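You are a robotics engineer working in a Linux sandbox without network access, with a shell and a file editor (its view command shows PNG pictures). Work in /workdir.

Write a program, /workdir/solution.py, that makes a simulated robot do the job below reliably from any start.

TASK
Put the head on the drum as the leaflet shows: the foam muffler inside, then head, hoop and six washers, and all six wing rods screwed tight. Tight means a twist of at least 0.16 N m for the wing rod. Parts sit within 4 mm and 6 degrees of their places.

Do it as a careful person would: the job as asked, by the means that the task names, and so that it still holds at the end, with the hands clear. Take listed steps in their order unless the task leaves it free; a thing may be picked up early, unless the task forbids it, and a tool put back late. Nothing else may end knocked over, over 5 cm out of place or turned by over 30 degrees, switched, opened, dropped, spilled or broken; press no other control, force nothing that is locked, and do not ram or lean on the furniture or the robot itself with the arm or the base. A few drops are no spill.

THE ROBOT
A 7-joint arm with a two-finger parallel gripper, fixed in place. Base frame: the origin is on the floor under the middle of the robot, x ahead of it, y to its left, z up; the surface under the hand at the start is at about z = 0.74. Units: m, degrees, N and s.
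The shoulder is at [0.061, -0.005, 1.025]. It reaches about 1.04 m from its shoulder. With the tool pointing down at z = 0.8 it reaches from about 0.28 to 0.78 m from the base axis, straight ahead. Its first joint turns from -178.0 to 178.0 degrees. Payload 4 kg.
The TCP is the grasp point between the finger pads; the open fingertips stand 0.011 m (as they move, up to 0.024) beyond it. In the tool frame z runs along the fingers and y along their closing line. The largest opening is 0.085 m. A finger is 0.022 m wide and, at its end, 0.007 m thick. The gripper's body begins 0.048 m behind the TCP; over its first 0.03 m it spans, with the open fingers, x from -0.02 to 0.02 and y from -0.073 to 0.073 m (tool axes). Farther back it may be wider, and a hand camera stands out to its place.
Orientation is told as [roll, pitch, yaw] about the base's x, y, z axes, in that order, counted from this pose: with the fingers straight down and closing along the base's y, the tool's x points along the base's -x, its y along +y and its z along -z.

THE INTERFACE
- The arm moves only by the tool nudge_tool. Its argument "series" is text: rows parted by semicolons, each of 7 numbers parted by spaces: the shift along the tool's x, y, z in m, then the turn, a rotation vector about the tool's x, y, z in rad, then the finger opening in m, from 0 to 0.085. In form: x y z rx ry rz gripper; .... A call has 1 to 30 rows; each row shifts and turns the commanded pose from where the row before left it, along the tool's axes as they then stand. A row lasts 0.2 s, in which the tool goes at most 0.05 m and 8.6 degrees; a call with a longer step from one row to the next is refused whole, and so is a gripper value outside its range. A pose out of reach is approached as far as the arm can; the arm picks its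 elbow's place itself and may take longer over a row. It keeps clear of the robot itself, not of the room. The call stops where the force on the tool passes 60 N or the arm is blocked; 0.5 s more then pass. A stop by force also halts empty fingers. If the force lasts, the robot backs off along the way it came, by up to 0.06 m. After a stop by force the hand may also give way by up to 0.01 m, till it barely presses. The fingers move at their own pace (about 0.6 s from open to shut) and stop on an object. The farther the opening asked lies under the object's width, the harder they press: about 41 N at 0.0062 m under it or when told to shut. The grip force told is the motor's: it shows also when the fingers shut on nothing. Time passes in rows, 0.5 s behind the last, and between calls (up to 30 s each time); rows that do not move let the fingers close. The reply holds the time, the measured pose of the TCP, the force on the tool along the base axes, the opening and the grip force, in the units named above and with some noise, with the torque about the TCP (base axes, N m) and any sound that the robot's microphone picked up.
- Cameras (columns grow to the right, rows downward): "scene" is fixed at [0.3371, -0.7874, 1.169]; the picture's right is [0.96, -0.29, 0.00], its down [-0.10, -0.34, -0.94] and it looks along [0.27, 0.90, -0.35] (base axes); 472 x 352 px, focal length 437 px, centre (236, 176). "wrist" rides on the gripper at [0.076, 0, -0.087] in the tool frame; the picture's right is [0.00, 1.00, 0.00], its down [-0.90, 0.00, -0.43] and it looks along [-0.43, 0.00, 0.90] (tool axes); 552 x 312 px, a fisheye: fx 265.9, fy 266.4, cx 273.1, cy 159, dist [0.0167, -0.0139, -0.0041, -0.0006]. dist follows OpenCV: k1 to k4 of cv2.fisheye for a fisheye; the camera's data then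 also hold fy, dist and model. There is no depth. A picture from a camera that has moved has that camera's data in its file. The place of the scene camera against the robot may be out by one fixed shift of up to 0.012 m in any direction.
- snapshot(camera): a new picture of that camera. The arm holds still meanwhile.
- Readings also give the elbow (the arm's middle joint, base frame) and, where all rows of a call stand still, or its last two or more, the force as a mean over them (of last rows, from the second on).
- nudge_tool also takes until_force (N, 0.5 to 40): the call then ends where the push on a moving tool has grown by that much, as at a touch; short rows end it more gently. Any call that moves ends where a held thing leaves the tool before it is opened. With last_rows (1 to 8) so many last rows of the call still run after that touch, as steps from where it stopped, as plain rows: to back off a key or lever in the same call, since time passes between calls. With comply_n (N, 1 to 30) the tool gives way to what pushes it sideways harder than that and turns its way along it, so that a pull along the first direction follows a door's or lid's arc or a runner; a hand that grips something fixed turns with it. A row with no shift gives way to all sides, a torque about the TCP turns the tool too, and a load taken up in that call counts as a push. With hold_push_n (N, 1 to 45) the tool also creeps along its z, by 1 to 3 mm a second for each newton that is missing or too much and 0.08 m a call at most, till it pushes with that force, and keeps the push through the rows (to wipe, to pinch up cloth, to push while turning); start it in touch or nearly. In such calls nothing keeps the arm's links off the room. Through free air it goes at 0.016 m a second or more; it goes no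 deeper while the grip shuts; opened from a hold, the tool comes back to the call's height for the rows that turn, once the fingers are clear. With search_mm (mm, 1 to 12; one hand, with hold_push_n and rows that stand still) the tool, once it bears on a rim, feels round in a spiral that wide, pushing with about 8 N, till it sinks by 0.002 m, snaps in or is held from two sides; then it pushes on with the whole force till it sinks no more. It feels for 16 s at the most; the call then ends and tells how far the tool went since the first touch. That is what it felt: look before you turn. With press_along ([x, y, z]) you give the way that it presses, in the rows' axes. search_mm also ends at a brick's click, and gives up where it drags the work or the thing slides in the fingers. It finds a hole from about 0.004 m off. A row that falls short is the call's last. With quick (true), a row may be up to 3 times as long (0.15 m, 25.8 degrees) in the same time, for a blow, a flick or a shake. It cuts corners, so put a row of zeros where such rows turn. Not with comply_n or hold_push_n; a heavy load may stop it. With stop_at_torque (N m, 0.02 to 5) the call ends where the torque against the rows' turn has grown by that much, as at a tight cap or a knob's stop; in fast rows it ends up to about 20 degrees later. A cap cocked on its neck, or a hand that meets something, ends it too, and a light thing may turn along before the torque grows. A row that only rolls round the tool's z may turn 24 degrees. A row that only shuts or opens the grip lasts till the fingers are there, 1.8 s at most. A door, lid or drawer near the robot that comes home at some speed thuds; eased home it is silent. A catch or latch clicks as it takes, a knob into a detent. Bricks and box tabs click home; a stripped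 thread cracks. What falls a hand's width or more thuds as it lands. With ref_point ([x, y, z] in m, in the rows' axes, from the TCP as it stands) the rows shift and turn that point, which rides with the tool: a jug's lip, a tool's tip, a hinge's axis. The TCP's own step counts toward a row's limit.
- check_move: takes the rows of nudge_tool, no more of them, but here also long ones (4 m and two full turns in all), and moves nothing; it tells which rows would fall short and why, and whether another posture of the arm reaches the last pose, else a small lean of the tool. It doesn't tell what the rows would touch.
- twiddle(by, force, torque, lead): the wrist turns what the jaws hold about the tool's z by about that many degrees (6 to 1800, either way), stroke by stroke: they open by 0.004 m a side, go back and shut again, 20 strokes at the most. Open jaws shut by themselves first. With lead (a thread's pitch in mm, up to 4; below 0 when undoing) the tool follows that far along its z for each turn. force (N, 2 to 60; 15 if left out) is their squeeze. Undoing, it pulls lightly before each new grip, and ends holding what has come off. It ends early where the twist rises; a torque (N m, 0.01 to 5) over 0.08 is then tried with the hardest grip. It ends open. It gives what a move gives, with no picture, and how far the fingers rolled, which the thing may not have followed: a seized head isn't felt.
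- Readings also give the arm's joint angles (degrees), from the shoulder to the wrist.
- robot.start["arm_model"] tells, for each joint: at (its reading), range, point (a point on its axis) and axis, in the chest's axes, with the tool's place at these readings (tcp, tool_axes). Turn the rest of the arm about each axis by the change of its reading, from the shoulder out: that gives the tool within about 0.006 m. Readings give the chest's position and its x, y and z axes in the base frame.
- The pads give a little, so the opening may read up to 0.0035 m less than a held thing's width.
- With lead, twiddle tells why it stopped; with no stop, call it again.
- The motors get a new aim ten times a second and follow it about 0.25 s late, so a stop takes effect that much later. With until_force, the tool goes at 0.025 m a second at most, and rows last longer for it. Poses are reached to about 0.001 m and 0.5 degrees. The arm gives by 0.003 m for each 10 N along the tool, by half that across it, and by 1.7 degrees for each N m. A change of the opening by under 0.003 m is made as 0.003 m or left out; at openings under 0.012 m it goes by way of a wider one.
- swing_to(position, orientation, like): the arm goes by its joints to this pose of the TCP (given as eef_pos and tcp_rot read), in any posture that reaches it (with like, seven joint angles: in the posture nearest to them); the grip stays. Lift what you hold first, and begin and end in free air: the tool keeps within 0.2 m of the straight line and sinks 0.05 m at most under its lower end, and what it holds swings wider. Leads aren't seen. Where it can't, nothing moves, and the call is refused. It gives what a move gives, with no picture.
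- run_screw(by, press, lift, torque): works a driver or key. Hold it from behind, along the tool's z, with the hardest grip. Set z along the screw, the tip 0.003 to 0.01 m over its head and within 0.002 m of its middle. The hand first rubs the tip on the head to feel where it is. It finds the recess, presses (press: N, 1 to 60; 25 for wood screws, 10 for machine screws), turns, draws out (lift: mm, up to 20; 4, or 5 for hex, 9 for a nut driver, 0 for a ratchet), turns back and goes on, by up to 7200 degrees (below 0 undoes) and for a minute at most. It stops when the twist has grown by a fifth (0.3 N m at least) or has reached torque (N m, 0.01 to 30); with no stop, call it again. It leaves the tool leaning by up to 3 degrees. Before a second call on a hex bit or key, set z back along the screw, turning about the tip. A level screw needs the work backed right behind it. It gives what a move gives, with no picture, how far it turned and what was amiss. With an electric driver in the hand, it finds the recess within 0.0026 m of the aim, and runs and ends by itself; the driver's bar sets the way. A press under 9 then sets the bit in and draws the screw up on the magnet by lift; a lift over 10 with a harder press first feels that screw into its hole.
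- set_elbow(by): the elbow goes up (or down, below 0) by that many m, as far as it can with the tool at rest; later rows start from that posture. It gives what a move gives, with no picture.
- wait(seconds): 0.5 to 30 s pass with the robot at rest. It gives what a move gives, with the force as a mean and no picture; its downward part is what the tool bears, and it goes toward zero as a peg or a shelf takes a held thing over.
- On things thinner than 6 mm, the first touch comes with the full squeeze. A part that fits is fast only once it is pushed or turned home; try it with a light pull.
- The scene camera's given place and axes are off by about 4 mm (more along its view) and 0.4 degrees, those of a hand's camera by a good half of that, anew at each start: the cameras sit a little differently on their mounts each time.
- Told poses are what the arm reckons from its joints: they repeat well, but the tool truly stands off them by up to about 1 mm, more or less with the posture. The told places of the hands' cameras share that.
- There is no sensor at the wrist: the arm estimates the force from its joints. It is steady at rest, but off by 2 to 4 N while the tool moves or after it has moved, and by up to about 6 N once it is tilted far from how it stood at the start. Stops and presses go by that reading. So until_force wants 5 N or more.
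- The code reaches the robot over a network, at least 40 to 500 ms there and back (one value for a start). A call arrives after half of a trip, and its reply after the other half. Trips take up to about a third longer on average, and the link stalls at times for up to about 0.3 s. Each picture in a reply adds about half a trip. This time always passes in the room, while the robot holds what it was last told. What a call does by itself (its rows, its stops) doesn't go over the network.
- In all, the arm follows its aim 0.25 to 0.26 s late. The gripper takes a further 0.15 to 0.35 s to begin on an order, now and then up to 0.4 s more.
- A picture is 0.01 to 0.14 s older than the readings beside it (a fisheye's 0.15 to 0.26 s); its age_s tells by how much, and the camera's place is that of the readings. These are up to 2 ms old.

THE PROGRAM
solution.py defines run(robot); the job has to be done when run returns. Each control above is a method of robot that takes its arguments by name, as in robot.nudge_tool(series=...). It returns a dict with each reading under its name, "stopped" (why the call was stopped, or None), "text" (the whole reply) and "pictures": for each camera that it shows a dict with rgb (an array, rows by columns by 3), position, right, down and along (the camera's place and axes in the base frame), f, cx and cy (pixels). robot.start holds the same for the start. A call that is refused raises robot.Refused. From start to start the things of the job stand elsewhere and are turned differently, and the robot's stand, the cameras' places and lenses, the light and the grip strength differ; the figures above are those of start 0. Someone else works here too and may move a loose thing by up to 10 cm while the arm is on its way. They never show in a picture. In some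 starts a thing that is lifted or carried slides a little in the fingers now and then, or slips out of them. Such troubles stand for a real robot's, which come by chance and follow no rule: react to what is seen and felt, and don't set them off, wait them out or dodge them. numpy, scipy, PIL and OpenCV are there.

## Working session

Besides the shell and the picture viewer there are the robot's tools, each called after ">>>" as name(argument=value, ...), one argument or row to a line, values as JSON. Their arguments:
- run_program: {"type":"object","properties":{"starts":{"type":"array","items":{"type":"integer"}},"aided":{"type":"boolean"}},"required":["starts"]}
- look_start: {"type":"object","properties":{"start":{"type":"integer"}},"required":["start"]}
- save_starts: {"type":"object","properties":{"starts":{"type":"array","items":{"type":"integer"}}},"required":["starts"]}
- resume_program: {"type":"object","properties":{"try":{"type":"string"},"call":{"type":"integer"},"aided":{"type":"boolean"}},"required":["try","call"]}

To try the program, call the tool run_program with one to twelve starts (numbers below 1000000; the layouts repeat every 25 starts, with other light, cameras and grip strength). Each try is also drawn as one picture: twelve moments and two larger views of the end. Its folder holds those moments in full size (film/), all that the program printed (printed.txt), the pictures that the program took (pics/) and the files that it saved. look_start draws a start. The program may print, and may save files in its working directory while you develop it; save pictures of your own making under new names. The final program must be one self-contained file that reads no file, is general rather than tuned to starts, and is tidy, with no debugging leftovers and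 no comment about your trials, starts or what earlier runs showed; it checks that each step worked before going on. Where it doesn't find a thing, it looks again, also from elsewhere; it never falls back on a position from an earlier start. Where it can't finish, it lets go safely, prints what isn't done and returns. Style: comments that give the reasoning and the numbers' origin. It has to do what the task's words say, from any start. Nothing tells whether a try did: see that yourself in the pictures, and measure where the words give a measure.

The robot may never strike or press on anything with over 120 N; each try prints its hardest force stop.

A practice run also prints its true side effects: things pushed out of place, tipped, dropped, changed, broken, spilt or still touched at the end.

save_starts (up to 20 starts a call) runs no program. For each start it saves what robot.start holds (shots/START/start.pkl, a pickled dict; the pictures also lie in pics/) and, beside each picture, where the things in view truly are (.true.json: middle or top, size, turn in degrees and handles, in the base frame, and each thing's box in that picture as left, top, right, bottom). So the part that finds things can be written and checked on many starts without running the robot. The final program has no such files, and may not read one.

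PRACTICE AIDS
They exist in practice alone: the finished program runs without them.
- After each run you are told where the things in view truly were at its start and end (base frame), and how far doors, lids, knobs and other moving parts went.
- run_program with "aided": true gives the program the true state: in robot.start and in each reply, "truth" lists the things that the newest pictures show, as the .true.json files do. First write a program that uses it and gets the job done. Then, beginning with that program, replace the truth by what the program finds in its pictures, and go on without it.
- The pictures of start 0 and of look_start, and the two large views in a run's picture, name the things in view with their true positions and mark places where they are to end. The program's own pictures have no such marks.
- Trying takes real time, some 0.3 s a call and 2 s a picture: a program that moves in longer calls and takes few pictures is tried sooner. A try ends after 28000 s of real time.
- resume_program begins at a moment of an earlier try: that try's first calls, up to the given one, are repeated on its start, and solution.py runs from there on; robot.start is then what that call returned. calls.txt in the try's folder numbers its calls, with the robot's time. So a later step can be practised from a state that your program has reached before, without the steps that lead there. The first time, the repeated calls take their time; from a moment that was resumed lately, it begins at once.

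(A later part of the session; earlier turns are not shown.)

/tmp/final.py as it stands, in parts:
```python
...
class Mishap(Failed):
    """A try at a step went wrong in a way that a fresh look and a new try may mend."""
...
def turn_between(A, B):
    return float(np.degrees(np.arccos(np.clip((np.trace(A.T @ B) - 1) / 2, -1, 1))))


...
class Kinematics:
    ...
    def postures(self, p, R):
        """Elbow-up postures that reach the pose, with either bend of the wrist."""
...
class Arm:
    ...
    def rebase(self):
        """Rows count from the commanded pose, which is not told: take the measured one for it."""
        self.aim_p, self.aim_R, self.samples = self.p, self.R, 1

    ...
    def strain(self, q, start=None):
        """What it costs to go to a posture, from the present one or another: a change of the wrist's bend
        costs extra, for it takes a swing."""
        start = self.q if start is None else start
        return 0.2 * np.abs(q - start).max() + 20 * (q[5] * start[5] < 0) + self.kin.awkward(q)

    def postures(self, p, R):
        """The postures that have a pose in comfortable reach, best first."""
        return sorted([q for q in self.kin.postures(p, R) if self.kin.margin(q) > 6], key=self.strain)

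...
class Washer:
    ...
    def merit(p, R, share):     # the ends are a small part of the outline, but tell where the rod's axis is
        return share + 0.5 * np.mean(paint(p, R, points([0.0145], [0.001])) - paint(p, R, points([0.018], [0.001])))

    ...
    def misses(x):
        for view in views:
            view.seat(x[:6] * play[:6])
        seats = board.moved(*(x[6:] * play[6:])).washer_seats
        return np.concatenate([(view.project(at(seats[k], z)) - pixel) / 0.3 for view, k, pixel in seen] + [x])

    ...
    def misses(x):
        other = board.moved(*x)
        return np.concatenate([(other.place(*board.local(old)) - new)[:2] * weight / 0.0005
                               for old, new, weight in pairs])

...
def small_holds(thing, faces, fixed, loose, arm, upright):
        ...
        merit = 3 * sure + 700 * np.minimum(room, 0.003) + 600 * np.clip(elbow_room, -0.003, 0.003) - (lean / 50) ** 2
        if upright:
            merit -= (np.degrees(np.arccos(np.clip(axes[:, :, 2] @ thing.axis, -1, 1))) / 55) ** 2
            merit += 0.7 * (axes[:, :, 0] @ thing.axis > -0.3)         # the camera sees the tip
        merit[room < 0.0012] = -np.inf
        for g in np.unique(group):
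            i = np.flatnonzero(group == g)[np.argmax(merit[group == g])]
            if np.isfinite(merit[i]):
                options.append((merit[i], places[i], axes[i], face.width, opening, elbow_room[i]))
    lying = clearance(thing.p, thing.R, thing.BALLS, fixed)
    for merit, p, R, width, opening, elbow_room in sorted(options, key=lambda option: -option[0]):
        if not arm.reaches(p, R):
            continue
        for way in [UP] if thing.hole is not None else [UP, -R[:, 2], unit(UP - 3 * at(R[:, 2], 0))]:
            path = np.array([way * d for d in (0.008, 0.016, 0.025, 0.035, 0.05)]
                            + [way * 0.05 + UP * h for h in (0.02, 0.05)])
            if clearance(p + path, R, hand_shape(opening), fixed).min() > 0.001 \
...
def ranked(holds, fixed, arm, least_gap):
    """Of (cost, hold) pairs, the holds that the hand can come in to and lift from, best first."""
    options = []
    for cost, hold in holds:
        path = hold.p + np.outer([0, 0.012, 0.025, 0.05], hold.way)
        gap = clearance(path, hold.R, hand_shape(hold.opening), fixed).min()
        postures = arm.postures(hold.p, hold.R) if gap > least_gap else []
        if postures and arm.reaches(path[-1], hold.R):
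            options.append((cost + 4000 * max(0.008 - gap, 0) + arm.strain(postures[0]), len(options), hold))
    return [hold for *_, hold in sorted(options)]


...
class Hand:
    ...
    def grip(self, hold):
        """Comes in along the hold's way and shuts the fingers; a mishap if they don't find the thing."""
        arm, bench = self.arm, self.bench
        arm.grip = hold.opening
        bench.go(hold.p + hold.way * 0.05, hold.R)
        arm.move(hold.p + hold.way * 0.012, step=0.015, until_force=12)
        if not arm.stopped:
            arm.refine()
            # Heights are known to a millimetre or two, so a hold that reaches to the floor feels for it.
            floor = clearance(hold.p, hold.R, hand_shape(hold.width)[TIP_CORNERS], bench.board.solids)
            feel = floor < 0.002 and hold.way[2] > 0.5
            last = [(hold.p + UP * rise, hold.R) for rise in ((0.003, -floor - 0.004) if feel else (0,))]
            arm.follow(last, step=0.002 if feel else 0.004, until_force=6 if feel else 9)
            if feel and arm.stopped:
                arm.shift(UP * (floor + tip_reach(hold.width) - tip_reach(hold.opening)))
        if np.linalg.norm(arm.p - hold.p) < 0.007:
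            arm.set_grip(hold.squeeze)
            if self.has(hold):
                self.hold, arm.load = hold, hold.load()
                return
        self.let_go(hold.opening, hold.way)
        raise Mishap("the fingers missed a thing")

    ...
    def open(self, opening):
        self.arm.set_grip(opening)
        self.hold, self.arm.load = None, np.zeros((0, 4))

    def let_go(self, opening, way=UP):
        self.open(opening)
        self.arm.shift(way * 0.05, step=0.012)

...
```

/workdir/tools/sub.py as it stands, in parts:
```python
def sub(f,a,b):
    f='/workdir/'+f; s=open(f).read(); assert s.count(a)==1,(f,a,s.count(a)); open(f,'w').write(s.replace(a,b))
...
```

```bash
cd /workdir && sed -n 244,262p runs/042_start351/log.txt | cut -c1-210; echo; awk '/===== the hoop/,/===== washer 1/' runs/042_start353/log.txt | cut -c1-230; echo; grep -h -A3 "PLAN hoop 0.007 False" runs/04[12]_*/log.txt | grep "shut" | sed 's/.*| p//' | cut -c1-95
```

```text
MISHAP the fingers missed a thing t 1206.9
   round 0.79 0.83 [ 0.6779 -0.2768  0.7673] tilt 0.9
  located hoop shot 113 [ 0.0229 -0.29    0.768 ] true-model [ 3.6 -0.2  0. ] tilt 0/0.0 yaw 0.9 | free 0.82 [ 0.5  0.  -0.7] tilt 0.9
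hoop miss 297.8
PLAN hoop 0.007 False
   down floor 0.0080 off [-0.0003  0.     -0.0001] | p [ 0.6806 -0.1704  0.7864] err [-0.3  0.  -0.1] F [1.6 0.2 0.6] op 0.0255 0.0 q [-15  60   2  58  -2  63  15] t 1230.3  
   shut | p [ 0.6808 -0.1701  0.7864] err [-0.1  0.3 -0.1] F [ 2.3  0.3 -0.1] op 0.0073 35.1 q [-14  60   2  57  -2  63  15] t 1231.6  
   lifted | p [ 0.6808 -0.1698  0.9064] err [-0.1  0.6 -0.1] F [ 1.8 -1.7 -3. ] op 0.0073 34.9 q [-15  53   2  48  -2  79  15] t 1234.5  
      in hand shot 114 hoop true-model [ 1.3  0.5 -2.6] tilt 3/1.6 yaw -0.4
   hoop down | p [0.6281 0.1208 0.8517] err [0. 0. 0.] F [ 1.6  0.4 -1.8] op 0.0073 34.8 q [ 12  47   1  72  -2  61 -10] t 1245.6 STOP stopped in row 7: the force on the tool changed by as much as was aske 
   round 0.60 0.80 [0.6271 0.0108 0.8307] tilt 1.1
  located hoop shot 116 [-0.0283 -0.0025  0.8307] true-model [ 1.8  1.2 -0.7] tilt 1/1.1 yaw 0.7 | free 0.80 [ 0. -0.  0.] tilt 1.1
hoop miss 3.7
===== washer 1 t 1258.2 cpu 120
  ear 0 shot 117 bare 0.78 true ear-model [0.6 0.9] False
      washer tilt 5.4 share 0.86
  washer shot 118 true-model [2.6 0.3 0. ] tilt 0/0.0 yaw 0.0
   down floor 0.0025 off [0.0001 0.0002 0.0001] | p [ 0.5135 -0.1651  0.797 ] err [0.1 0.2 0.1] F [ 2.   0.3 -0.8] op 0.0308 0.0 q [-17  41   5  98  -5  42   7] t 1275.3  
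   shut | p [ 0.5132 -0.1649  0.7972] err [-0.2  0.4  0.3] F [ 2.6  0.2 -0.5] op 0.0152 10.9 q [-17  41   5  98  -5  41   6] t 1276.6  

===== the hoop t 972.2 cpu 98
   round 0.85 0.88 [ 0.6819 -0.1295  0.769 ] tilt 0.2
  located hoop shot 105 [ 0.0243 -0.2947  0.768 ] true-model [ 1.2 -0.6  0. ] tilt 0/0.0 yaw 0.0 | free 0.88 [ 0.1 -0.1  0.9] tilt 0.2
hoop miss 303.9
PLAN hoop 0.007 False
   down floor 0.0080 off [-0.0002 -0.0004 -0.0001] | p [ 0.6816 -0.0233  0.7864] err [-0.2 -0.4 -0.1] F [ 2.4  1.1 -1.7] op 0.0255 0.1 q [ 0 57  5 64 -4 60  5] t 990.1  
   shut | p [ 0.6819 -0.0233  0.7865] err [ 0.1 -0.4  0. ] F [ 3.8  1.3 -1.6] op 0.0072 35.8 q [ 0 57  4 64 -4 60  5] t 991.4  
   lifted | p [ 0.6817 -0.0224  0.8794] err [0. 0. 0.] F [ 3.1  0.8 -2.9] op 0.0 28.8 q [ 0 50  5 59 -4 71  4] t 993.9 STOP stopped in row 9: the held thing left the tool; the commanded pose is  
MISHAP the move was stopped: stopped in row 9: the held thing left the tool; the commanded pose is now the measured one t 993.9
   DROPPED [ 0.6817 -0.0224  0.8794] [('drum head', [0.611, 0.154, 0.824], 0), ('sleeve washer', [0.516, -0.015, 0.773], 0), ('drum hoop', [0.681, -0.116, 0.769], 0), ('sleeve washer', [0.516, -0.06, 0.773], 0), ('sleeve washer', 
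   round 0.33 0.85 [ 0.6803 -0.115   0.769 ] tilt 0.4
  located hoop shot 107 [ 0.0228 -0.2803  0.769 ] true-model [ 0.7 -1.  -1. ] tilt 0/0.4 yaw -0.2 | free 0.84 [-0.   0.  -0.1] tilt 0.4
hoop miss 293.2
PLAN hoop 0.007 False
   down floor 0.0093 off [ 0.0001 -0.     -0.0005] | p [ 0.5867 -0.1653  0.7873] err [ 0.1 -0.  -0.5] F [ 4.5  2.1 -1.8] op 0.0262 0.0 q [ -8  49  17  83 -16  51 -32] t 1015.0  
   shut | p [ 0.5865 -0.1651  0.7875] err [-0.1  0.2 -0.3] F [ 4.1 -0.2 -2.3] op 0.0072 35.9 q [ -8  49  17  82 -16  51 -32] t 1016.3  
   lifted | p [ 0.5869 -0.1656  0.9078] err [ 0.1 -0.1 -0. ] F [ 1.6  1.  -5.8] op 0.0072 35.9 q [ -7  40  19  75 -13  67 -35] t 1019.1  
      in hand shot 108 hoop true-model [-0.9  0.7 -3.4] tilt 2/1.3 yaw 0.6
   hoop down | p [0.6199 0.0463 0.8548] err [0. 0. 0.] F [ 4.4  0.1 -3.1] op 0.0072 35.9 q [ 6 44  2 77 -1 59  1] t 1030.7 STOP stopped in row 6: the force on the tool changed by as much as was aske 
   round 0.54 0.76 [0.6071 0.1558 0.8311] tilt 0.8
  located hoop shot 110 [-0.0504 -0.0095  0.8311] true-model [ 0.9 -0.8 -1.1] tilt 1/0.8 yaw -0.5 | free 0.76 [-0.  0.  0.] tilt 0.8
hoop miss 5.1
PLAN hoop 0.003 True
   down floor 0.0822 off [ 0.0005  0.0004 -0.0001] | p [0.6191 0.0527 0.8606] err [ 0.5  0.4 -0.1] F [ 4.   1.  -2.9] op 0.0258 0.0 q [ 6 43  1 77  0 59  1] t 1051.2  
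   shut | p [0.6193 0.0522 0.8608] err [ 0.7 -0.1  0.1] F [ 3.8 -0.8 -1.9] op 0.0027 31.3 q [ 6 43  1 77  0 59  1] t 1052.7  
   hoop down | p [0.6189 0.0522 0.8605] err [0. 0. 0.] F [ 3.1  0.7 -1.5] op 0.0027 31.9 q [ 6 44  1 77  0 59  1] t 1055.1 STOP stopped in row 3: the force on the tool changed by as much as was aske 
   round 0.75 0.80 [0.6081 0.1532 0.829 ] tilt 0.3
  located hoop shot 112 [-0.0497 -0.0123  0.828 ] true-model [ 1.2 -0.1  0. ] tilt 0/0.0 yaw 0.1 | free 0.80 [0.3 0.2 1. ] tilt 0.3
hoop miss 3.5
===== washer 1 t 1069.6 cpu 101

 [ 0.7326 -0.1239  0.786 ] err [-0.   0.6 -0.5] F [-1.3  0.4  0.1] op 0.0073 31.2 q [ -7  66  1
 [ 0.5916 -0.2831  0.7865] err [ 0.2 -0.6  0. ] F [-1.3  0.2  2.1] op 0.0072 33.9 q [-26  54   
 [ 0.5899 -0.3824  0.7864] err [-0.2 -0.1 -0.1] F [ 2.3  0.4 -0.4] op 0.0073 34.2 q [-29  61  1
 [ 0.6828 -0.0233  0.7859] err [ 0.  -0.2 -0.6] F [0.  1.5 0.5] op 0.0072 28.7 q [  4  57  14  
 [ 0.6848 -0.2242  0.787 ] err [-0.1 -0.4 -0.6] F [-0.9  0.5  1.4] op 0.0072 28.7 q [-15  63  1
 [ 0.7335 -0.123   0.7869] err [ 0.1 -0.4  0.4] F [-0.1 -0.5  0. ] op 0.0073 19.9 q [-8 66  8 4
 [ 0.5911 -0.3839  0.7862] err [-0.1 -0.2 -0.3] F [-0.8 -1.4  1. ] op 0.0072 41.1 q [-31  62  1
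 [ 0.6827 -0.1234  0.7865] err [0.  0.8 0. ] F [-1.2 -0.6  0.5] op 0.0072 20.0 q [-10  58   2  
 [ 0.7329 -0.1235  0.7861] err [-0.2 -0.2 -0.4] F [2.3 0.7 0.4] op 0.0073 32.1 q [-9 66  5 42 -
 [ 0.6407 -0.3328  0.7871] err [-0.   0.1  0.6] F [ 0.6 -1.7  1.1] op 0.0071 30.1 q [-24  64  1
 [ 0.6827 -0.0231  0.7865] err [ 0.9 -0.   0. ] F [-1.6 -0.2  0.7] op 0.0072 32.9 q [-6 57 -7 6
 [ 0.6824 -0.0225  0.7865] err [ 0.7 -0.   0. ] F [ 1.6 -1.5 -0.5] op 0.0073 23.5 q [  5  57  1
 [ 0.6398 -0.327   0.7864] err [-0.2  0.4 -0.1] F [0.3 2.5 2.4] op 0.0072 30.7 q [-30  63  -1  
 [ 0.5911 -0.3834  0.7861] err [ 0.1  0.  -0.4] F [-1.1 -0.9  0.8] op 0.0072 40.8 q [-31  61  1
 [ 0.6824 -0.0232  0.7867] err [0.3 0.1 0.2] F [-1.1  0.3  0.2] op 0.0072 33.6 q [  6  57  17  
 [ 0.6404 -0.3341  0.7859] err [-0.  -0.1 -0.6] F [ 1.3  0.5 -1. ] op 0.0072 38.7 q [-28  64   
 [ 0.6807 -0.1745  0.7885] err [ 0.3 -1.2  2. ] F [ 1.9 -1.9  1.4] op 0.0029 30.8 q [-13  59   
 [ 0.6808 -0.1738  0.7886] err [ 0.4 -1.1  2.1] F [ 2.1 -1.4  3.4] op 0.0029 30.8 q [-14  60   
 [ 0.681  -0.1723  0.7887] err [ 0.2 -0.6  2.2] F [ 0.4 -1.8  2.7] op 0.0029 30.4 q [-14  59   
 [ 0.6808 -0.1701  0.7864] err [-0.1  0.3 -0.1] F [ 2.3  0.3 -0.1] op 0.0073 35.1 q [-14  60   
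 [ 0.6819 -0.0233  0.7865] err [ 0.1 -0.4  0. ] F [ 3.8  1.3 -1.6] op 0.0072 35.8 q [ 0 57  4 6
 [ 0.5865 -0.1651  0.7875] err [-0.1  0.2 -0.3] F [ 4.1 -0.2 -2.3] op 0.0072 35.9 q [ -8  49  1
 [ 0.5914 -0.3829  0.7864] err [-0.1  0.1 -0.1] F [-0.6 -0.4  1.7] op 0.0072 34.9 q [-28  62  2
 [ 0.2883 -0.6175  0.7867] err [-0.1 -0.6  0.2] F [2.3 1.3 0.6] op 0.0072 26.2 q [-60  63  25  
 [ 0.684  -0.1238  0.7866] err [ 0.3 -0.1  0.1] F [-0.2 -0.1  0.5] op 0.0072 21.6 q [-8 58  7 6
 [ 0.6837 -0.1727  0.7863] err [-0.3  0.9 -0.2] F [-0.8  0.  -0.5] op 0.007 28.8 q [-13  60   7
 [ 0.5898 -0.3779  0.7867] err [ 0.3 -0.2  0.2] F [0.  0.1 1.9] op 0.007 40.2 q [-37  61  -3  5
 [ 0.6827 -0.0209  0.786 ] err [ 0.  -0.  -0.5] F [ 0.4 -1.4  0.7] op 0.0071 34.1 q [-6 57 -9 6
```

```bash
cd /workdir && cat src/c_arm.py; grep -n "def turn_between" -A4 src/a_core.py
```

```text
# ---------------------------------------------------------------------------- the arm

class Arm:
    """Moves the tool to poses given in the base frame."""

    def __init__(self, robot):
        self.robot = robot
        self.kin = Kinematics(robot.start)
        self.read(robot.start)
        self.grip = min(self.opening, 0.085)
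        self.load = np.zeros((0, 4))        # what the hand holds, as balls in the tool frame
        self.rebase()

    def read(self, reply):
        self.reply = reply
        self.p = np.array(reply["eef_pos"], float)
        self.R = Rotation.from_euler("xyz", reply["tcp_rot"], degrees=True).as_matrix() @ DOWN
        self.q = np.array(reply["joint angles"], float)
        self.force = np.array(reply["wrist_force"], float)
        self.opening = reply["opening"]
        self.stopped = reply["stopped"]
        return reply

    def rebase(self):
        """Rows count from the commanded pose, which is not told: take the measured one for it."""
        self.aim_p, self.aim_R, self.samples = self.p, self.R, 1

    def refine(self, at_most=4):
        """In free air the arm comes to rest within about 0.7 mm of its commanded pose, now on this
        side and now on that, so a running mean of the readings finds that pose."""
        self.samples = min(self.samples + 1, at_most)
        spin = Rotation.from_matrix(self.aim_R.T @ self.R).as_rotvec()
        self.aim_p = self.aim_p + (self.p - self.aim_p) / self.samples
        self.aim_R = self.aim_R @ Rotation.from_rotvec(spin / self.samples).as_matrix()

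    def send(self, rows, **options):
        for i in range(0, len(rows), 30):
            series = "; ".join(" ".join("%.6f" % x for x in row) for row in rows[i:i + 30])
            self.read(self.robot.nudge_tool(series=series, **options))
            if self.stopped:
                break

    def rows(self, poses, step=0.045, twist=8.0):
        """Straight legs through the poses, cut into rows of at most this step (m) and twist (degrees)."""
        rows, p0, R0 = [], self.aim_p, self.aim_R
        for p, R in poses:
            shift, spin = p - p0, Rotation.from_matrix(R0.T @ R).as_rotvec()
            n = int(np.ceil(max(np.linalg.norm(shift) / step, np.degrees(np.linalg.norm(spin)) / twist, 1)))
            for i in range(n):
                axes = R0 @ Rotation.from_rotvec(spin * i / n).as_matrix()
                rows.append([*(axes.T @ shift / n), *(spin / n), self.grip])
            p0, R0 = p, R
        return rows

    def follow(self, poses, step=0.045, twist=8.0, **options):
        """Goes through the poses; True if nothing stopped it."""
        self.send(self.rows(poses, step, twist), **options)
        self.aim_p, self.aim_R = poses[-1]
        if self.stopped or "hold_push_n" in options:
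            self.rebase()
        return not self.stopped

    def move(self, p, R=None, **options):
        return self.follow([(np.array(p, float), self.aim_R if R is None else R)], **options)

    def shift(self, by, **options):
        return self.move(self.aim_p + by, **options)

    def roll(self, degrees, advance=0.0, twist=23.0, **options):
        """Turns about the tool's z by rows of at most this twist, and goes so far along it."""
        n = int(abs(degrees) / twist) + 1
        self.send([[0, 0, advance / n, 0, 0, np.radians(degrees) / n, self.grip]] * n, **options)
        self.aim_p, self.aim_R = self.aim_p + advance * self.aim_R[:, 2], self.aim_R @ turn(UP, degrees)
        if self.stopped:
            self.rebase()

    def rest(self, seconds=0.5):
        self.read(self.robot.wait(seconds=seconds))

    def set_grip(self, opening):
        self.grip = float(np.clip(opening, 0, 0.085))
        self.send([[0, 0, 0, 0, 0, 0, self.grip]])
        return self.opening

    def arrived(self):
        return np.linalg.norm(self.p - self.aim_p) < 0.004 and turn_between(self.R, self.aim_R) < 2.5

    def strain(self, q, start=None):
        """What it costs to go to a posture, from the present one or another: a change of the wrist's bend
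        costs extra, for it takes a swing."""
        start = self.q if start is None else start
        return 0.2 * np.abs(q - start).max() + 20 * (q[5] * start[5] < 0) + self.kin.awkward(q)

    def postures(self, p, R):
        """The postures that have a pose in comfortable reach, best first."""
        return sorted([q for q in self.kin.postures(p, R) if self.kin.margin(q) > 6], key=self.strain)

    def reaches(self, p, R):
        return bool(self.postures(p, R))

    def raised(self, p, R, q, height):
        """The pose lifted to that height, and drawn in toward the shoulder or pushed out from it if reach
        calls for that, with its posture."""
        inward = unit(at(self.kin.points[1] - p, 0))
        for draw in sorted(np.arange(-0.1, 0.2, 0.02), key=abs):
            there = at(p, max(height, p[2])) + inward * draw
            posture = self.kin.solve(there, R, q)
            if posture is not None and self.kin.margin(posture) > min(3, self.kin.margin(q) - 1):
                return there, posture
        return p, q

    def sweep(self, first, last, level=False):
        """The poses that the tool takes when all joints go evenly from one posture to another. With `level`
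        it only turns that way, and its TCP keeps to an even arc about the base."""
        (r0, a0, z0), (r1, a1, z1) = [(np.hypot(*p[:2]), bearing(p), p[2])
                                      for p in (self.kin.forward(q)[0] for q in (first, last))]

        def pose(t):
            p, R = self.kin.forward(first + (last - first) * t)[:2]
            return (r0 + (r1 - r0) * t) * heading(a0 + (a1 - a0) * t) + UP * (z0 + (z1 - z0) * t) if level else p, R

        poses = [pose(t) for t in np.linspace(0, 1, 41)]
        step, twist = (0.03, 5.5) if len(self.load) else (0.042, 7.6)
        pace = np.cumsum([0] + [max(np.linalg.norm(p - o) / step, turn_between(R, O) / twist)
                                for (o, O), (p, R) in zip(poses, poses[1:])])
        return [pose(t) for t in np.interp(np.linspace(0, pace[-1], int(pace[-1]) + 2), pace, np.linspace(0, 1, 41))]

    def route(self, p, R, goal, solids, lowest, level=False, detour=False):
        """Up, and across to over a posture at the first height that is clear of the solids: the poses on the
        way and the last one's posture; None if no height is clear. On the detour, the wrist changes its bend in
        the plane of the arm, which is the only way that rows surely take it through being straight."""
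        balls = np.vstack([hand_shape(round(max(self.grip, self.opening), 3)), self.load])
        lowest = max(lowest, p[2], self.aim_p[2])
        for height in [lowest] + [h for h in (0.87, 0.90, 0.93, 0.97, 1.01, 1.06, 1.12) if h > lowest + 0.01]:
            up, first = self.raised(self.aim_p, self.aim_R, self.q, height)
            over, last = self.raised(p, R, goal, height)
            stops = [first] + [q * [1, 1, 0, 1, 0, 1, 1] for q in (first, last) if detour] + [last]
            across = [pose for leg in zip(stops, stops[1:]) for pose in self.sweep(*leg, level)[1:]]
            if clearance(*map(np.array, zip(*across)), balls, solids).min() > 0.015:
                return [(up, self.aim_R)] + across[:-1] + [(over, R)], last
        return None

    def comes_well(self, q, p, R, goal, leeway):
        """Whether rows go on from a posture to the pose, and end not much more awkwardly than the goal."""
        end = None if q is None else self.kin.track(q, [(p, R)])
        return end is not None and self.kin.awkward(end) < self.kin.awkward(goal) + leeway

    def by_rows(self, p, R, goals, solids, leeway, detour=False):
        """Goes to over a pose by rows, if they lead to a good posture. Turns of the tool make the elbow
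        swing out, so it is raised again. True if all that came out as foreseen."""
        for goal, level in product(goals, (True, False)):
            route = self.route(p, R, goal, solids, TABLE, level, detour)
            end = route and self.kin.track(self.q, route[0])
            if end is not None and self.comes_well(self.kin.with_elbow_up(end), p, R, goal, leeway):
                self.follow(route[0])
                self.report_trouble()
                MARK(self)
                if abs(self.q[2]) > 25:
                    self.read(self.robot.set_elbow(by=0.3))
                ROWS(self, end, leeway, detour)
                return self.comes_well(self.q, p, R, goal, leeway + 30)
        return False

    def by_swing(self, p, R, goals, solids):
        """Goes to over a pose by the joints, in legs so short that the tool strays and sinks less than swing_to
        allows, for then it takes the straight way. False if that is refused."""
        def direct(first, last):
            way = np.array([pose[0] for pose in self.sweep(first, last)])
            return min(way[0, 2], way[-1, 2]) - way[:, 2].min() < 0.03 and \
                np.linalg.norm(way - np.linspace(way[0], way[-1], len(way)), axis=1).max() < 0.12

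        for goal in goals[:2]:
            route = self.route(p, R, goal, solids, 0.97)
            if route is None:
                continue
            MARK(self)
            self.move(*route[0][0])
            self.report_trouble()
            legs = next((n for n in range(1, 8) if all(map(direct, np.linspace(self.q, route[1], n + 1),
                                                           np.linspace(self.q, route[1], n + 1)[1:]))), 8)
            stops = np.linspace(self.q, route[1], legs + 1)[1:]
            with suppress(self.robot.Refused):
                for q, (there, axes) in zip(stops, [self.kin.forward(q)[:2] for q in stops[:-1]] + route[0][-1:]):
                    angles = Rotation.from_matrix(axes @ DOWN.T @ turn([0, 1, 0], 0.001)).as_euler("xyz", degrees=True)
                    self.read(self.robot.swing_to(position=there.tolist(), orientation=angles.tolist(),
                                                  like=q.tolist()))
                    self.aim_p, self.aim_R, self.samples = there, axes, 4
                    self.report_trouble()
                SWUNG(self, goal)
                return self.comes_well(self.q, p, R, goal, 100)
            LOG('   REFUSED', self.q.round(), goal.round())
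        return False

    def travel(self, p, R, solids):
        """Goes to a pose over the solids: by rows, which keep lowest, else by a swing, else in a poorer posture."""
        p = np.array(p, float)
        goals = self.postures(p, R)[:4]
        if not goals:
            raise Mishap("a place is out of reach")
        if not (self.by_rows(p, R, goals, solids, 25) or self.by_swing(p, R, goals, solids)
                or self.by_rows(p, R, goals, solids, 70) or self.by_rows(p, R, goals, solids, 70, detour=True)
                or self.by_rows(p, R, goals, solids, 300)):
            NOWAY(self, p, R, solids)
            raise Mishap("there is no way to a place")
        self.refine()
        if np.linalg.norm(p - self.aim_p) > 1e-4:
            self.move(p, R)
            self.report_trouble()
            self.refine()
        if not self.arrived():
            self.rebase()
            raise Mishap("the arm fell short of a place")

    def report_trouble(self):
        if self.stopped:
            self.rebase()
            raise Mishap("the move was stopped: " + self.stopped)
56:def turn_between(A, B):
57-    return float(np.degrees(np.arccos(np.clip((np.trace(A.T @ B) - 1) / 2, -1, 1))))
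58-
59-
60-def at(p, z):
```

```bash
cd /workdir && python3 - <<'E'
exec(open('/workdir/tools/sub.py').read())
sub('src/c_arm.py',"""        self.rebase()

    def read(self, reply):""","""        self.misses = []                    # the poses at which the fingers have missed a thing
        self.rebase()

    def read(self, reply):""")
sub('src/c_arm.py',"""    def raised(self, p, R, q, height):""","""    def missed(self, p, R):
        \"\"\"How often a grasp at about this pose has failed; the next try had better be another.\"\"\"
        return sum(np.linalg.norm(p - there) < 0.008 and turn_between(R, axes) < 10 for there, axes in self.misses)

    def raised(self, p, R, q, height):""")
sub('src/i_plan.py',"""                options.append((merit[i], places[i], axes[i], face.width, opening, elbow_room[i]))""",
"""                options.append((merit[i] - arm.missed(places[i], axes[i]), places[i], axes[i], face.width, opening,
                                elbow_room[i]))""")
sub('src/i_plan.py',"""            options.append((cost + 4000 * max(0.008 - gap, 0) + arm.strain(postures[0]), len(options), hold))
    return [hold""","""            cost += 4000 * max(0.008 - gap, 0) + arm.strain(postures[0]) + 15 * arm.missed(hold.p, hold.R)
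            options.append((cost, len(options), hold))
    return [hold""")
sub('src/k_hand.py',"""        self.let_go(hold.opening, hold.way)
        raise Mishap("the fingers missed a thing")""","""        arm.misses.append((hold.p, hold.R))
        self.let_go(hold.opening, hold.way)
        raise Mishap("the fingers missed a thing")""")
E
python3 tools/final.py; python3 tools/lint.py solution.py; cat src/a_core.py src/b_solid.py | sed -n 1,290p
```

```text
/workdir/solution.py 2674 lines; over 120: []
unused in seek {'score'}
unused globals ['run']
unused attrs [('Arm', 'direct'), ('Arm', 'pose'), ('Face', 'covered')]
from contextlib import contextmanager, suppress
from functools import cached_property, lru_cache, partial
from itertools import islice, product

import cv2
import numpy as np
from scipy import ndimage
from scipy.optimize import least_squares
from scipy.spatial import cKDTree
from scipy.spatial.transform import Rotation

UP = np.array([0.0, 0.0, 1.0])
DOWN = np.diag([-1.0, 1.0, -1.0])      # tool axes at roll = pitch = yaw = 0
TABLE = 0.74
CAMERA = np.array([0.076, 0.0, -0.087])     # the hand's camera in the tool frame


class Failed(Exception):
    """A step could not be done."""


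class Mishap(Failed):
    """A try at a step went wrong in a way that a fresh look and a new try may mend."""


def unit(v):
    v = np.asarray(v, float)
    return v / np.linalg.norm(v)


def turn(axis, degrees):
    return Rotation.from_rotvec(unit(axis) * np.radians(degrees)).as_matrix()


def heading(degrees):
    return np.array([np.cos(np.radians(degrees)), np.sin(np.radians(degrees)), 0.0])


def bearing(v):
    return float(np.degrees(np.arctan2(v[1], v[0])))


def wrap(degrees, period=360.0):
    return (degrees + period / 2) % period - period / 2


def angle(u, v):
    return float(np.degrees(np.arccos(np.clip(unit(u) @ unit(v), -1, 1))))


def turn_onto(u, v):
    """The least turn that takes one direction to the other."""
    return turn(np.cross(u, v) + 1e-9, angle(u, v))


def turn_between(A, B):
    return float(np.degrees(np.arccos(np.clip((np.trace(A.T @ B) - 1) / 2, -1, 1))))


def at(p, z):
    return np.array([p[0], p[1], z])


def tool(yaw, lean=0.0, roll=0.0):
    """Tool axes: the fingers lean from straight down toward the heading yaw, and the
    camera (at roll 0) is behind them, looking that way too."""
    return turn(UP, yaw) @ turn([0, 1, 0], -lean) @ DOWN @ turn(UP, roll)


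def frame(z, y):
    """Axes with the given z, and a y as near as can be to the given one."""
    z = unit(z)
    x = unit(np.cross(y, z))
    return np.column_stack([x, np.cross(z, x), z])


def tip_reach(opening):
    """How far the fingertips stand beyond the TCP. They swing on parallel links, 57.5 mm long,
    which gives the stated 11 mm when open and 24 mm when shut."""
    return np.sqrt(0.0575 ** 2 - (opening / 2 - 0.0055) ** 2) - 0.033


class Kinematics:
    """The arm's own model, used to choose postures that keep clear of the joint limits."""

    def __init__(self, start):
        model = start["arm_model"]
        chest = np.array(start["chest position"])
        self.zero = np.array(model["at"], float)
        self.limit = np.array(model["range"], float)
        self.points = np.array(model["point"]) + chest
        self.axes = np.array([unit(a) for a in model["axis"]])
        self.cross = np.array([np.cross(np.eye(3), a) for a in self.axes])
        self.tcp = np.array(model["tcp"]) + chest
        self.tool_axes = Rotation.from_matrix(np.array(model["tool_axes"]).T).as_matrix()

    def forward(self, q):
        """TCP, tool axes, and the place and axis of every joint."""
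        R, t = np.eye(3), np.zeros(3)
        points, axes = np.empty((7, 3)), np.empty((7, 3))
        for i, a in enumerate(np.radians(q - self.zero)):
            points[i], axes[i] = R @ self.points[i] + t, R @ self.axes[i]
            K = self.cross[i]
            R = R @ (np.eye(3) + np.sin(a) * K + (1 - np.cos(a)) * K @ K)
            t = points[i] - R @ self.points[i]
        return R @ self.tcp + t, R @ self.tool_axes, points, axes

    def solve(self, p, R, q, swivel=0.05):
        """Damped least squares from q; by default the elbow's swivel (joint 3) is nearly held."""
        q = np.array(q, float)
        weight = np.array([1, 1, swivel, 1, 1, 1, 1])
        for _ in range(40):
            here, axes_now, points, axes = self.forward(q)
            error = np.r_[p - here, 0.3 * Rotation.from_matrix(R @ axes_now.T).as_rotvec()]
            size = np.linalg.norm(error)
            if size < 3e-4:
                return q
            J = np.vstack([np.cross(axes, here - points).T, 0.3 * axes.T]) * weight
            step = weight * (J.T @ np.linalg.solve(J @ J.T + 2e-4 * np.eye(6), error))
            q += np.degrees(step * min(1.0, 0.5 / np.abs(step).max()))
        return None

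    def margin(self, q):
        """Degrees left to the nearest joint limit; a nearly straight elbow counts as one."""
        return min(np.min(q - self.limit[:, 0]), np.min(self.limit[:, 1] - q), q[3] - 12)

    def awkward(self, q):
        """How much a posture is to be avoided: near a limit, with the elbow swung out or low, or the
        wrist turned over or nearly straight."""
        return (3 * max(25 - self.margin(q), 0) + 0.8 * abs(q[2]) + 2 * max(q[1] - 80, 0)
                + 0.6 * max(abs(q[4]) - 90, 0) + 2 * max(20 - abs(q[5]), 0))

    def track(self, q, poses):
        """The posture that rows through these poses end in, for the arm follows them with the least
        motion of its joints; None if that runs into a limit."""
        least = min(2, self.margin(q) - 1)
        for p, R in poses:
            q = self.solve(p, R, q, swivel=1)
            if q is None or self.margin(q) < least:
                return None
        return q

    def with_elbow_up(self, q):
        """The posture that raising the elbow leads to, with the tool at rest."""
        p, R = self.forward(q)[:2]
        for swivel in np.arange(abs(q[2]) - 6, 14, -6):
            higher = self.solve(p, R, np.r_[q[:2], np.sign(q[2]) * swivel, q[3:]])
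            if higher is None or self.margin(higher) < 3 or np.abs(higher - q).max() > 30:
                break
            q = higher
        return q

    def postures(self, p, R):
        """Elbow-up postures that reach the pose, with either bend of the wrist."""
        wrist = p - 0.31 * R[:, 2]
        found = []
        for swivel in (0, 25, -25, 55, -55):
            seed = [bearing(wrist - self.points[0]) + 0.5 * swivel, 40, swivel, 80, 0, 0, 0]
            q = self.aim_wrist(wrist, R, np.array(seed, float))
            q = None if q is None else self.solve(p, R, q)
            if q is None:
                continue
            for flip in (0, 1):
                other = wrap(q + flip * np.array([0, 0, 0, 0, 180, -2 * q[5], 180]))
                other = self.solve(p, R, other)
                if other is not None and self.margin(wrap(other)) > 0:
                    found.append(wrap(other))
        return found

    def aim_wrist(self, wrist, R, q):
        """A first guess: joints 1, 2 and 4 bring the wrist there, 5 to 7 give the orientation."""
        for _ in range(15):
            _, _, points, axes = self.forward(q)
            error = wrist - points[5]
            if np.linalg.norm(error) < 0.004:
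                break
            J = np.cross(axes[[0, 1, 3]], points[5] - points[[0, 1, 3]]).T
            step = J.T @ np.linalg.solve(J @ J.T + 1e-3 * np.eye(3), error)
            q[[0, 1, 3]] += np.degrees(step * min(1.0, 0.4 / np.abs(step).max()))
        else:
            if np.linalg.norm(error) > 0.02:
                return None
        _, straight, _, axes = self.forward(q)
        basis = frame(axes[4], axes[5])
        a, b, c = Rotation.from_matrix(basis.T @ R @ straight.T @ basis).as_euler("ZYZ", degrees=True)
        q[4:] = a, b, c * np.sign(axes[4] @ axes[6])
        return q


# ---------------------------------------------------------------------------- solids

class Box:
    def __init__(self, centre, axes, half):
        self.centre, self.axes, self.half = np.array(centre), axes, np.array(half)
        self.reach = np.linalg.norm(half)

    def distance(self, points):
        d = np.abs((points - self.centre) @ self.axes) - self.half
        return np.linalg.norm(np.maximum(d, 0), axis=-1) + np.minimum(d.max(-1), 0)

    def entry(self, eye, rays):
        """How far along each ray from the eye the box begins; 9 where the ray misses it."""
        start, way = (eye - self.centre) @ self.axes, rays @ self.axes + 1e-12
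        a, b = (-self.half - start) / way, (self.half - start) / way
        enter = np.minimum(a, b).max(-1)
        return np.where((enter < np.maximum(a, b).min(-1)) & (enter > 0), enter, 9.0)


class Cylinder:
    """From one end's middle to the other's; with a bore it is a tube."""

    def __init__(self, a, b, radius, bore=None):
        self.centre, self.axis = (a + b) / 2, unit(b - a)
        self.half, self.radius, self.bore = np.linalg.norm(b - a) / 2, radius, bore
        self.reach = np.hypot(self.half, radius)

    def distance(self, points):
        v = points - self.centre
        h = v @ self.axis
        r = np.sqrt(np.maximum((v * v).sum(-1) - h * h, 0))
        across = r - self.radius if self.bore is None else np.maximum(r - self.radius, self.bore - r)
        along = np.abs(h) - self.half
        return np.hypot(np.maximum(across, 0), np.maximum(along, 0)) + np.minimum(np.maximum(across, along), 0)

    def entry(self, eye, rays):
        """How far along each ray from the eye the cylinder begins; 9 where the ray misses it."""
        axes = frame(self.axis, [0.6, 0.7, 0.1])
        start, way = (eye - self.centre) @ axes, rays @ axes + 1e-12
        flat = (way[..., :2] ** 2).sum(-1)
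        nearest = -(way[..., :2] @ start[:2]) / flat
        chord = nearest ** 2 - (start[:2] @ start[:2] - self.radius ** 2) / flat
        a, b = (-self.half - start[2]) / way[..., 2], (self.half - start[2]) / way[..., 2]
        enter = np.maximum(nearest - np.sqrt(np.abs(chord)), np.minimum(a, b))
        leave = np.minimum(nearest + np.sqrt(np.abs(chord)), np.maximum(a, b))
        return np.where((chord > 0) & (enter < leave) & (enter > 0), enter, 9.0)


class Heap:
    """A shapeless thing, as a cloud of balls."""

    def __init__(self, points, radius):
        self.tree, self.radius, self.centre = cKDTree(points), radius, points.mean(0)
        self.reach = np.linalg.norm(points - self.centre, axis=1).max() + radius

    def distance(self, points):
        return np.minimum(self.tree.query(points, distance_upper_bound=0.08)[0], 0.08) - self.radius


def post(p, low, high, radius, bore=None):
    return Cylinder(at(p, low), at(p, high), radius, bore)


@lru_cache(None)
def hand_shape(opening):
    """The hand as balls (x, y, z, radius) in the tool frame. The fingertips are bare points of
    their surface; the rest, measured off pictures of the hand, is a little too big."""
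    tip, h = tip_reach(opening), opening / 2
    balls = []
    for back, thick in ((0, .007), (.004, .007), (.008, .007), (.013, .008), (.019, .009), (.026, .012),
                        (.0375, .020)):
        balls += [(x, side * y, tip - back, 0) for x in np.linspace(-.011, .011, 6)
                  for y in (h, h + thick) for side in (-1, 1)]
    for back, wide in ((.047, .031), (.059, .041), (.072, .052), (.087, .063), (.104, .063)):
        outer = min(h + wide, .075)
        balls += [(x, y, tip - back, .009) for x in (-.012, .012)
                  for y in np.linspace(.009 - outer, outer - .009, 7) if back > .06 or abs(y) > h + .008]
    balls += [(0, 0, z, .05) for z in np.arange(-.115, -.33, -.03)]
    balls += [(.078, y, -.095, .022) for y in (-.008, .008)] + [(.055, 0, -.115, .022)]
    balls += [(.055, y, -.175, .032) for y in (-.02, .02)]
    return np.array(balls)


TIP_CORNERS = [0, 1, 2, 3, 20, 21, 22, 23]      # among the hand's balls


def gaps(points, radii, solids):
    """The least gap between a group of balls (the last axis but one) and the table or the solids."""
    gap = (points[..., 2] - radii).min(-1) - TABLE
    low, high = points.reshape(-1, 3).min(0), points.reshape(-1, 3).max(0)
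    for solid in solids:
        if np.linalg.norm(solid.centre - np.clip(solid.centre, low, high)) < solid.reach + 0.08:
            gap = np.minimum(gap, (solid.distance(points) - radii).min(-1))
    return gap


def clearance(p, R, balls, solids):
    """The gap that balls riding with a tool at this pose, or at each of many poses, keep to the solids."""
    return gaps(p[..., None, :] + balls[:, :3] @ np.swapaxes(R, -1, -2), balls[:, 3], solids)
```

```bash
cd /workdir && grep -n -i "trial\|earlier\|practice\|truth\|debug\|LOG\|start [0-9]\|runs\b\|showed\|was seen\|tuned\|open(" solution.py | cut -c1-160; grep -n "print(" solution.py; python3 -c "import solution"; md5sum solution.py; cp solution.py /tmp/sol_043.py; cp -r src /tmp/src_043
```

```text
1:"""Puts the head on the practice drum: muffler, head, hoop, six washers and six wing rods, screwed tight.
142:        motion of its joints; None if that runs into a limit."""
536:        # Logarithms make colours and contrasts the same in light and shade; the 8 tames the noise in the dark.
537:        self.log = np.log(self.smooth + 8)
538:        self.warm = self.log[..., 0] - self.log[..., 1]
539:        self.blue = self.log[..., 2] - self.log[..., 1]
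602:    # Colour classes, as log(red / green) and log(blue / green) after the cast is taken out:
610:        return np.log(np.float32(263)) - self.log[..., 1]
646:        dent = cv2.morphologyEx(self.log[..., 1], cv2.MORPH_BLACKHAT, np.ones((29, 29)))
649:        behind = cv2.morphologyEx(self.warm, cv2.MORPH_OPEN, np.ones((13, 13)))
654:        wide = cv2.morphologyEx(cv2.blur(rod, (5, 5)), cv2.MORPH_OPEN, np.ones((45, 45)))
969:    radius, log = np.linalg.norm(view.on_level(pixels, centre[2]) - centre, axis=-1), view.log[..., 1]
971:    odd = np.where(dot, log - np.median(log[dot] if dot.any() else 0), cv2.dilate(log * film, np.ones((25, 25))) - log)
1842:    def open(self, opening):
1847:        self.open(opening)
1887:        self.open(max(arm.opening + 0.006, 0.03))
1896:        """Runs one try at a step, and gets clear if it ends in a mishap. If a thing was lost, it notes where."""
1907:        """Runs a step, and begins it anew after a mishap that it doesn't mend by itself."""
2520:        hand.open(self.WIDE)
1901:            print(f"At {self.arm.reply['clock']:.0f} s, {mishap}. Getting clear to try again.")
2669:        print("The head is on the drum, and all six rods are tight.")
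2671:        print(f"Stopped because {trouble}. Not done: {', '.join(name for name, _ in steps)}.")
a0350ac401d2f0e96d62603003db274d  solution.py
```

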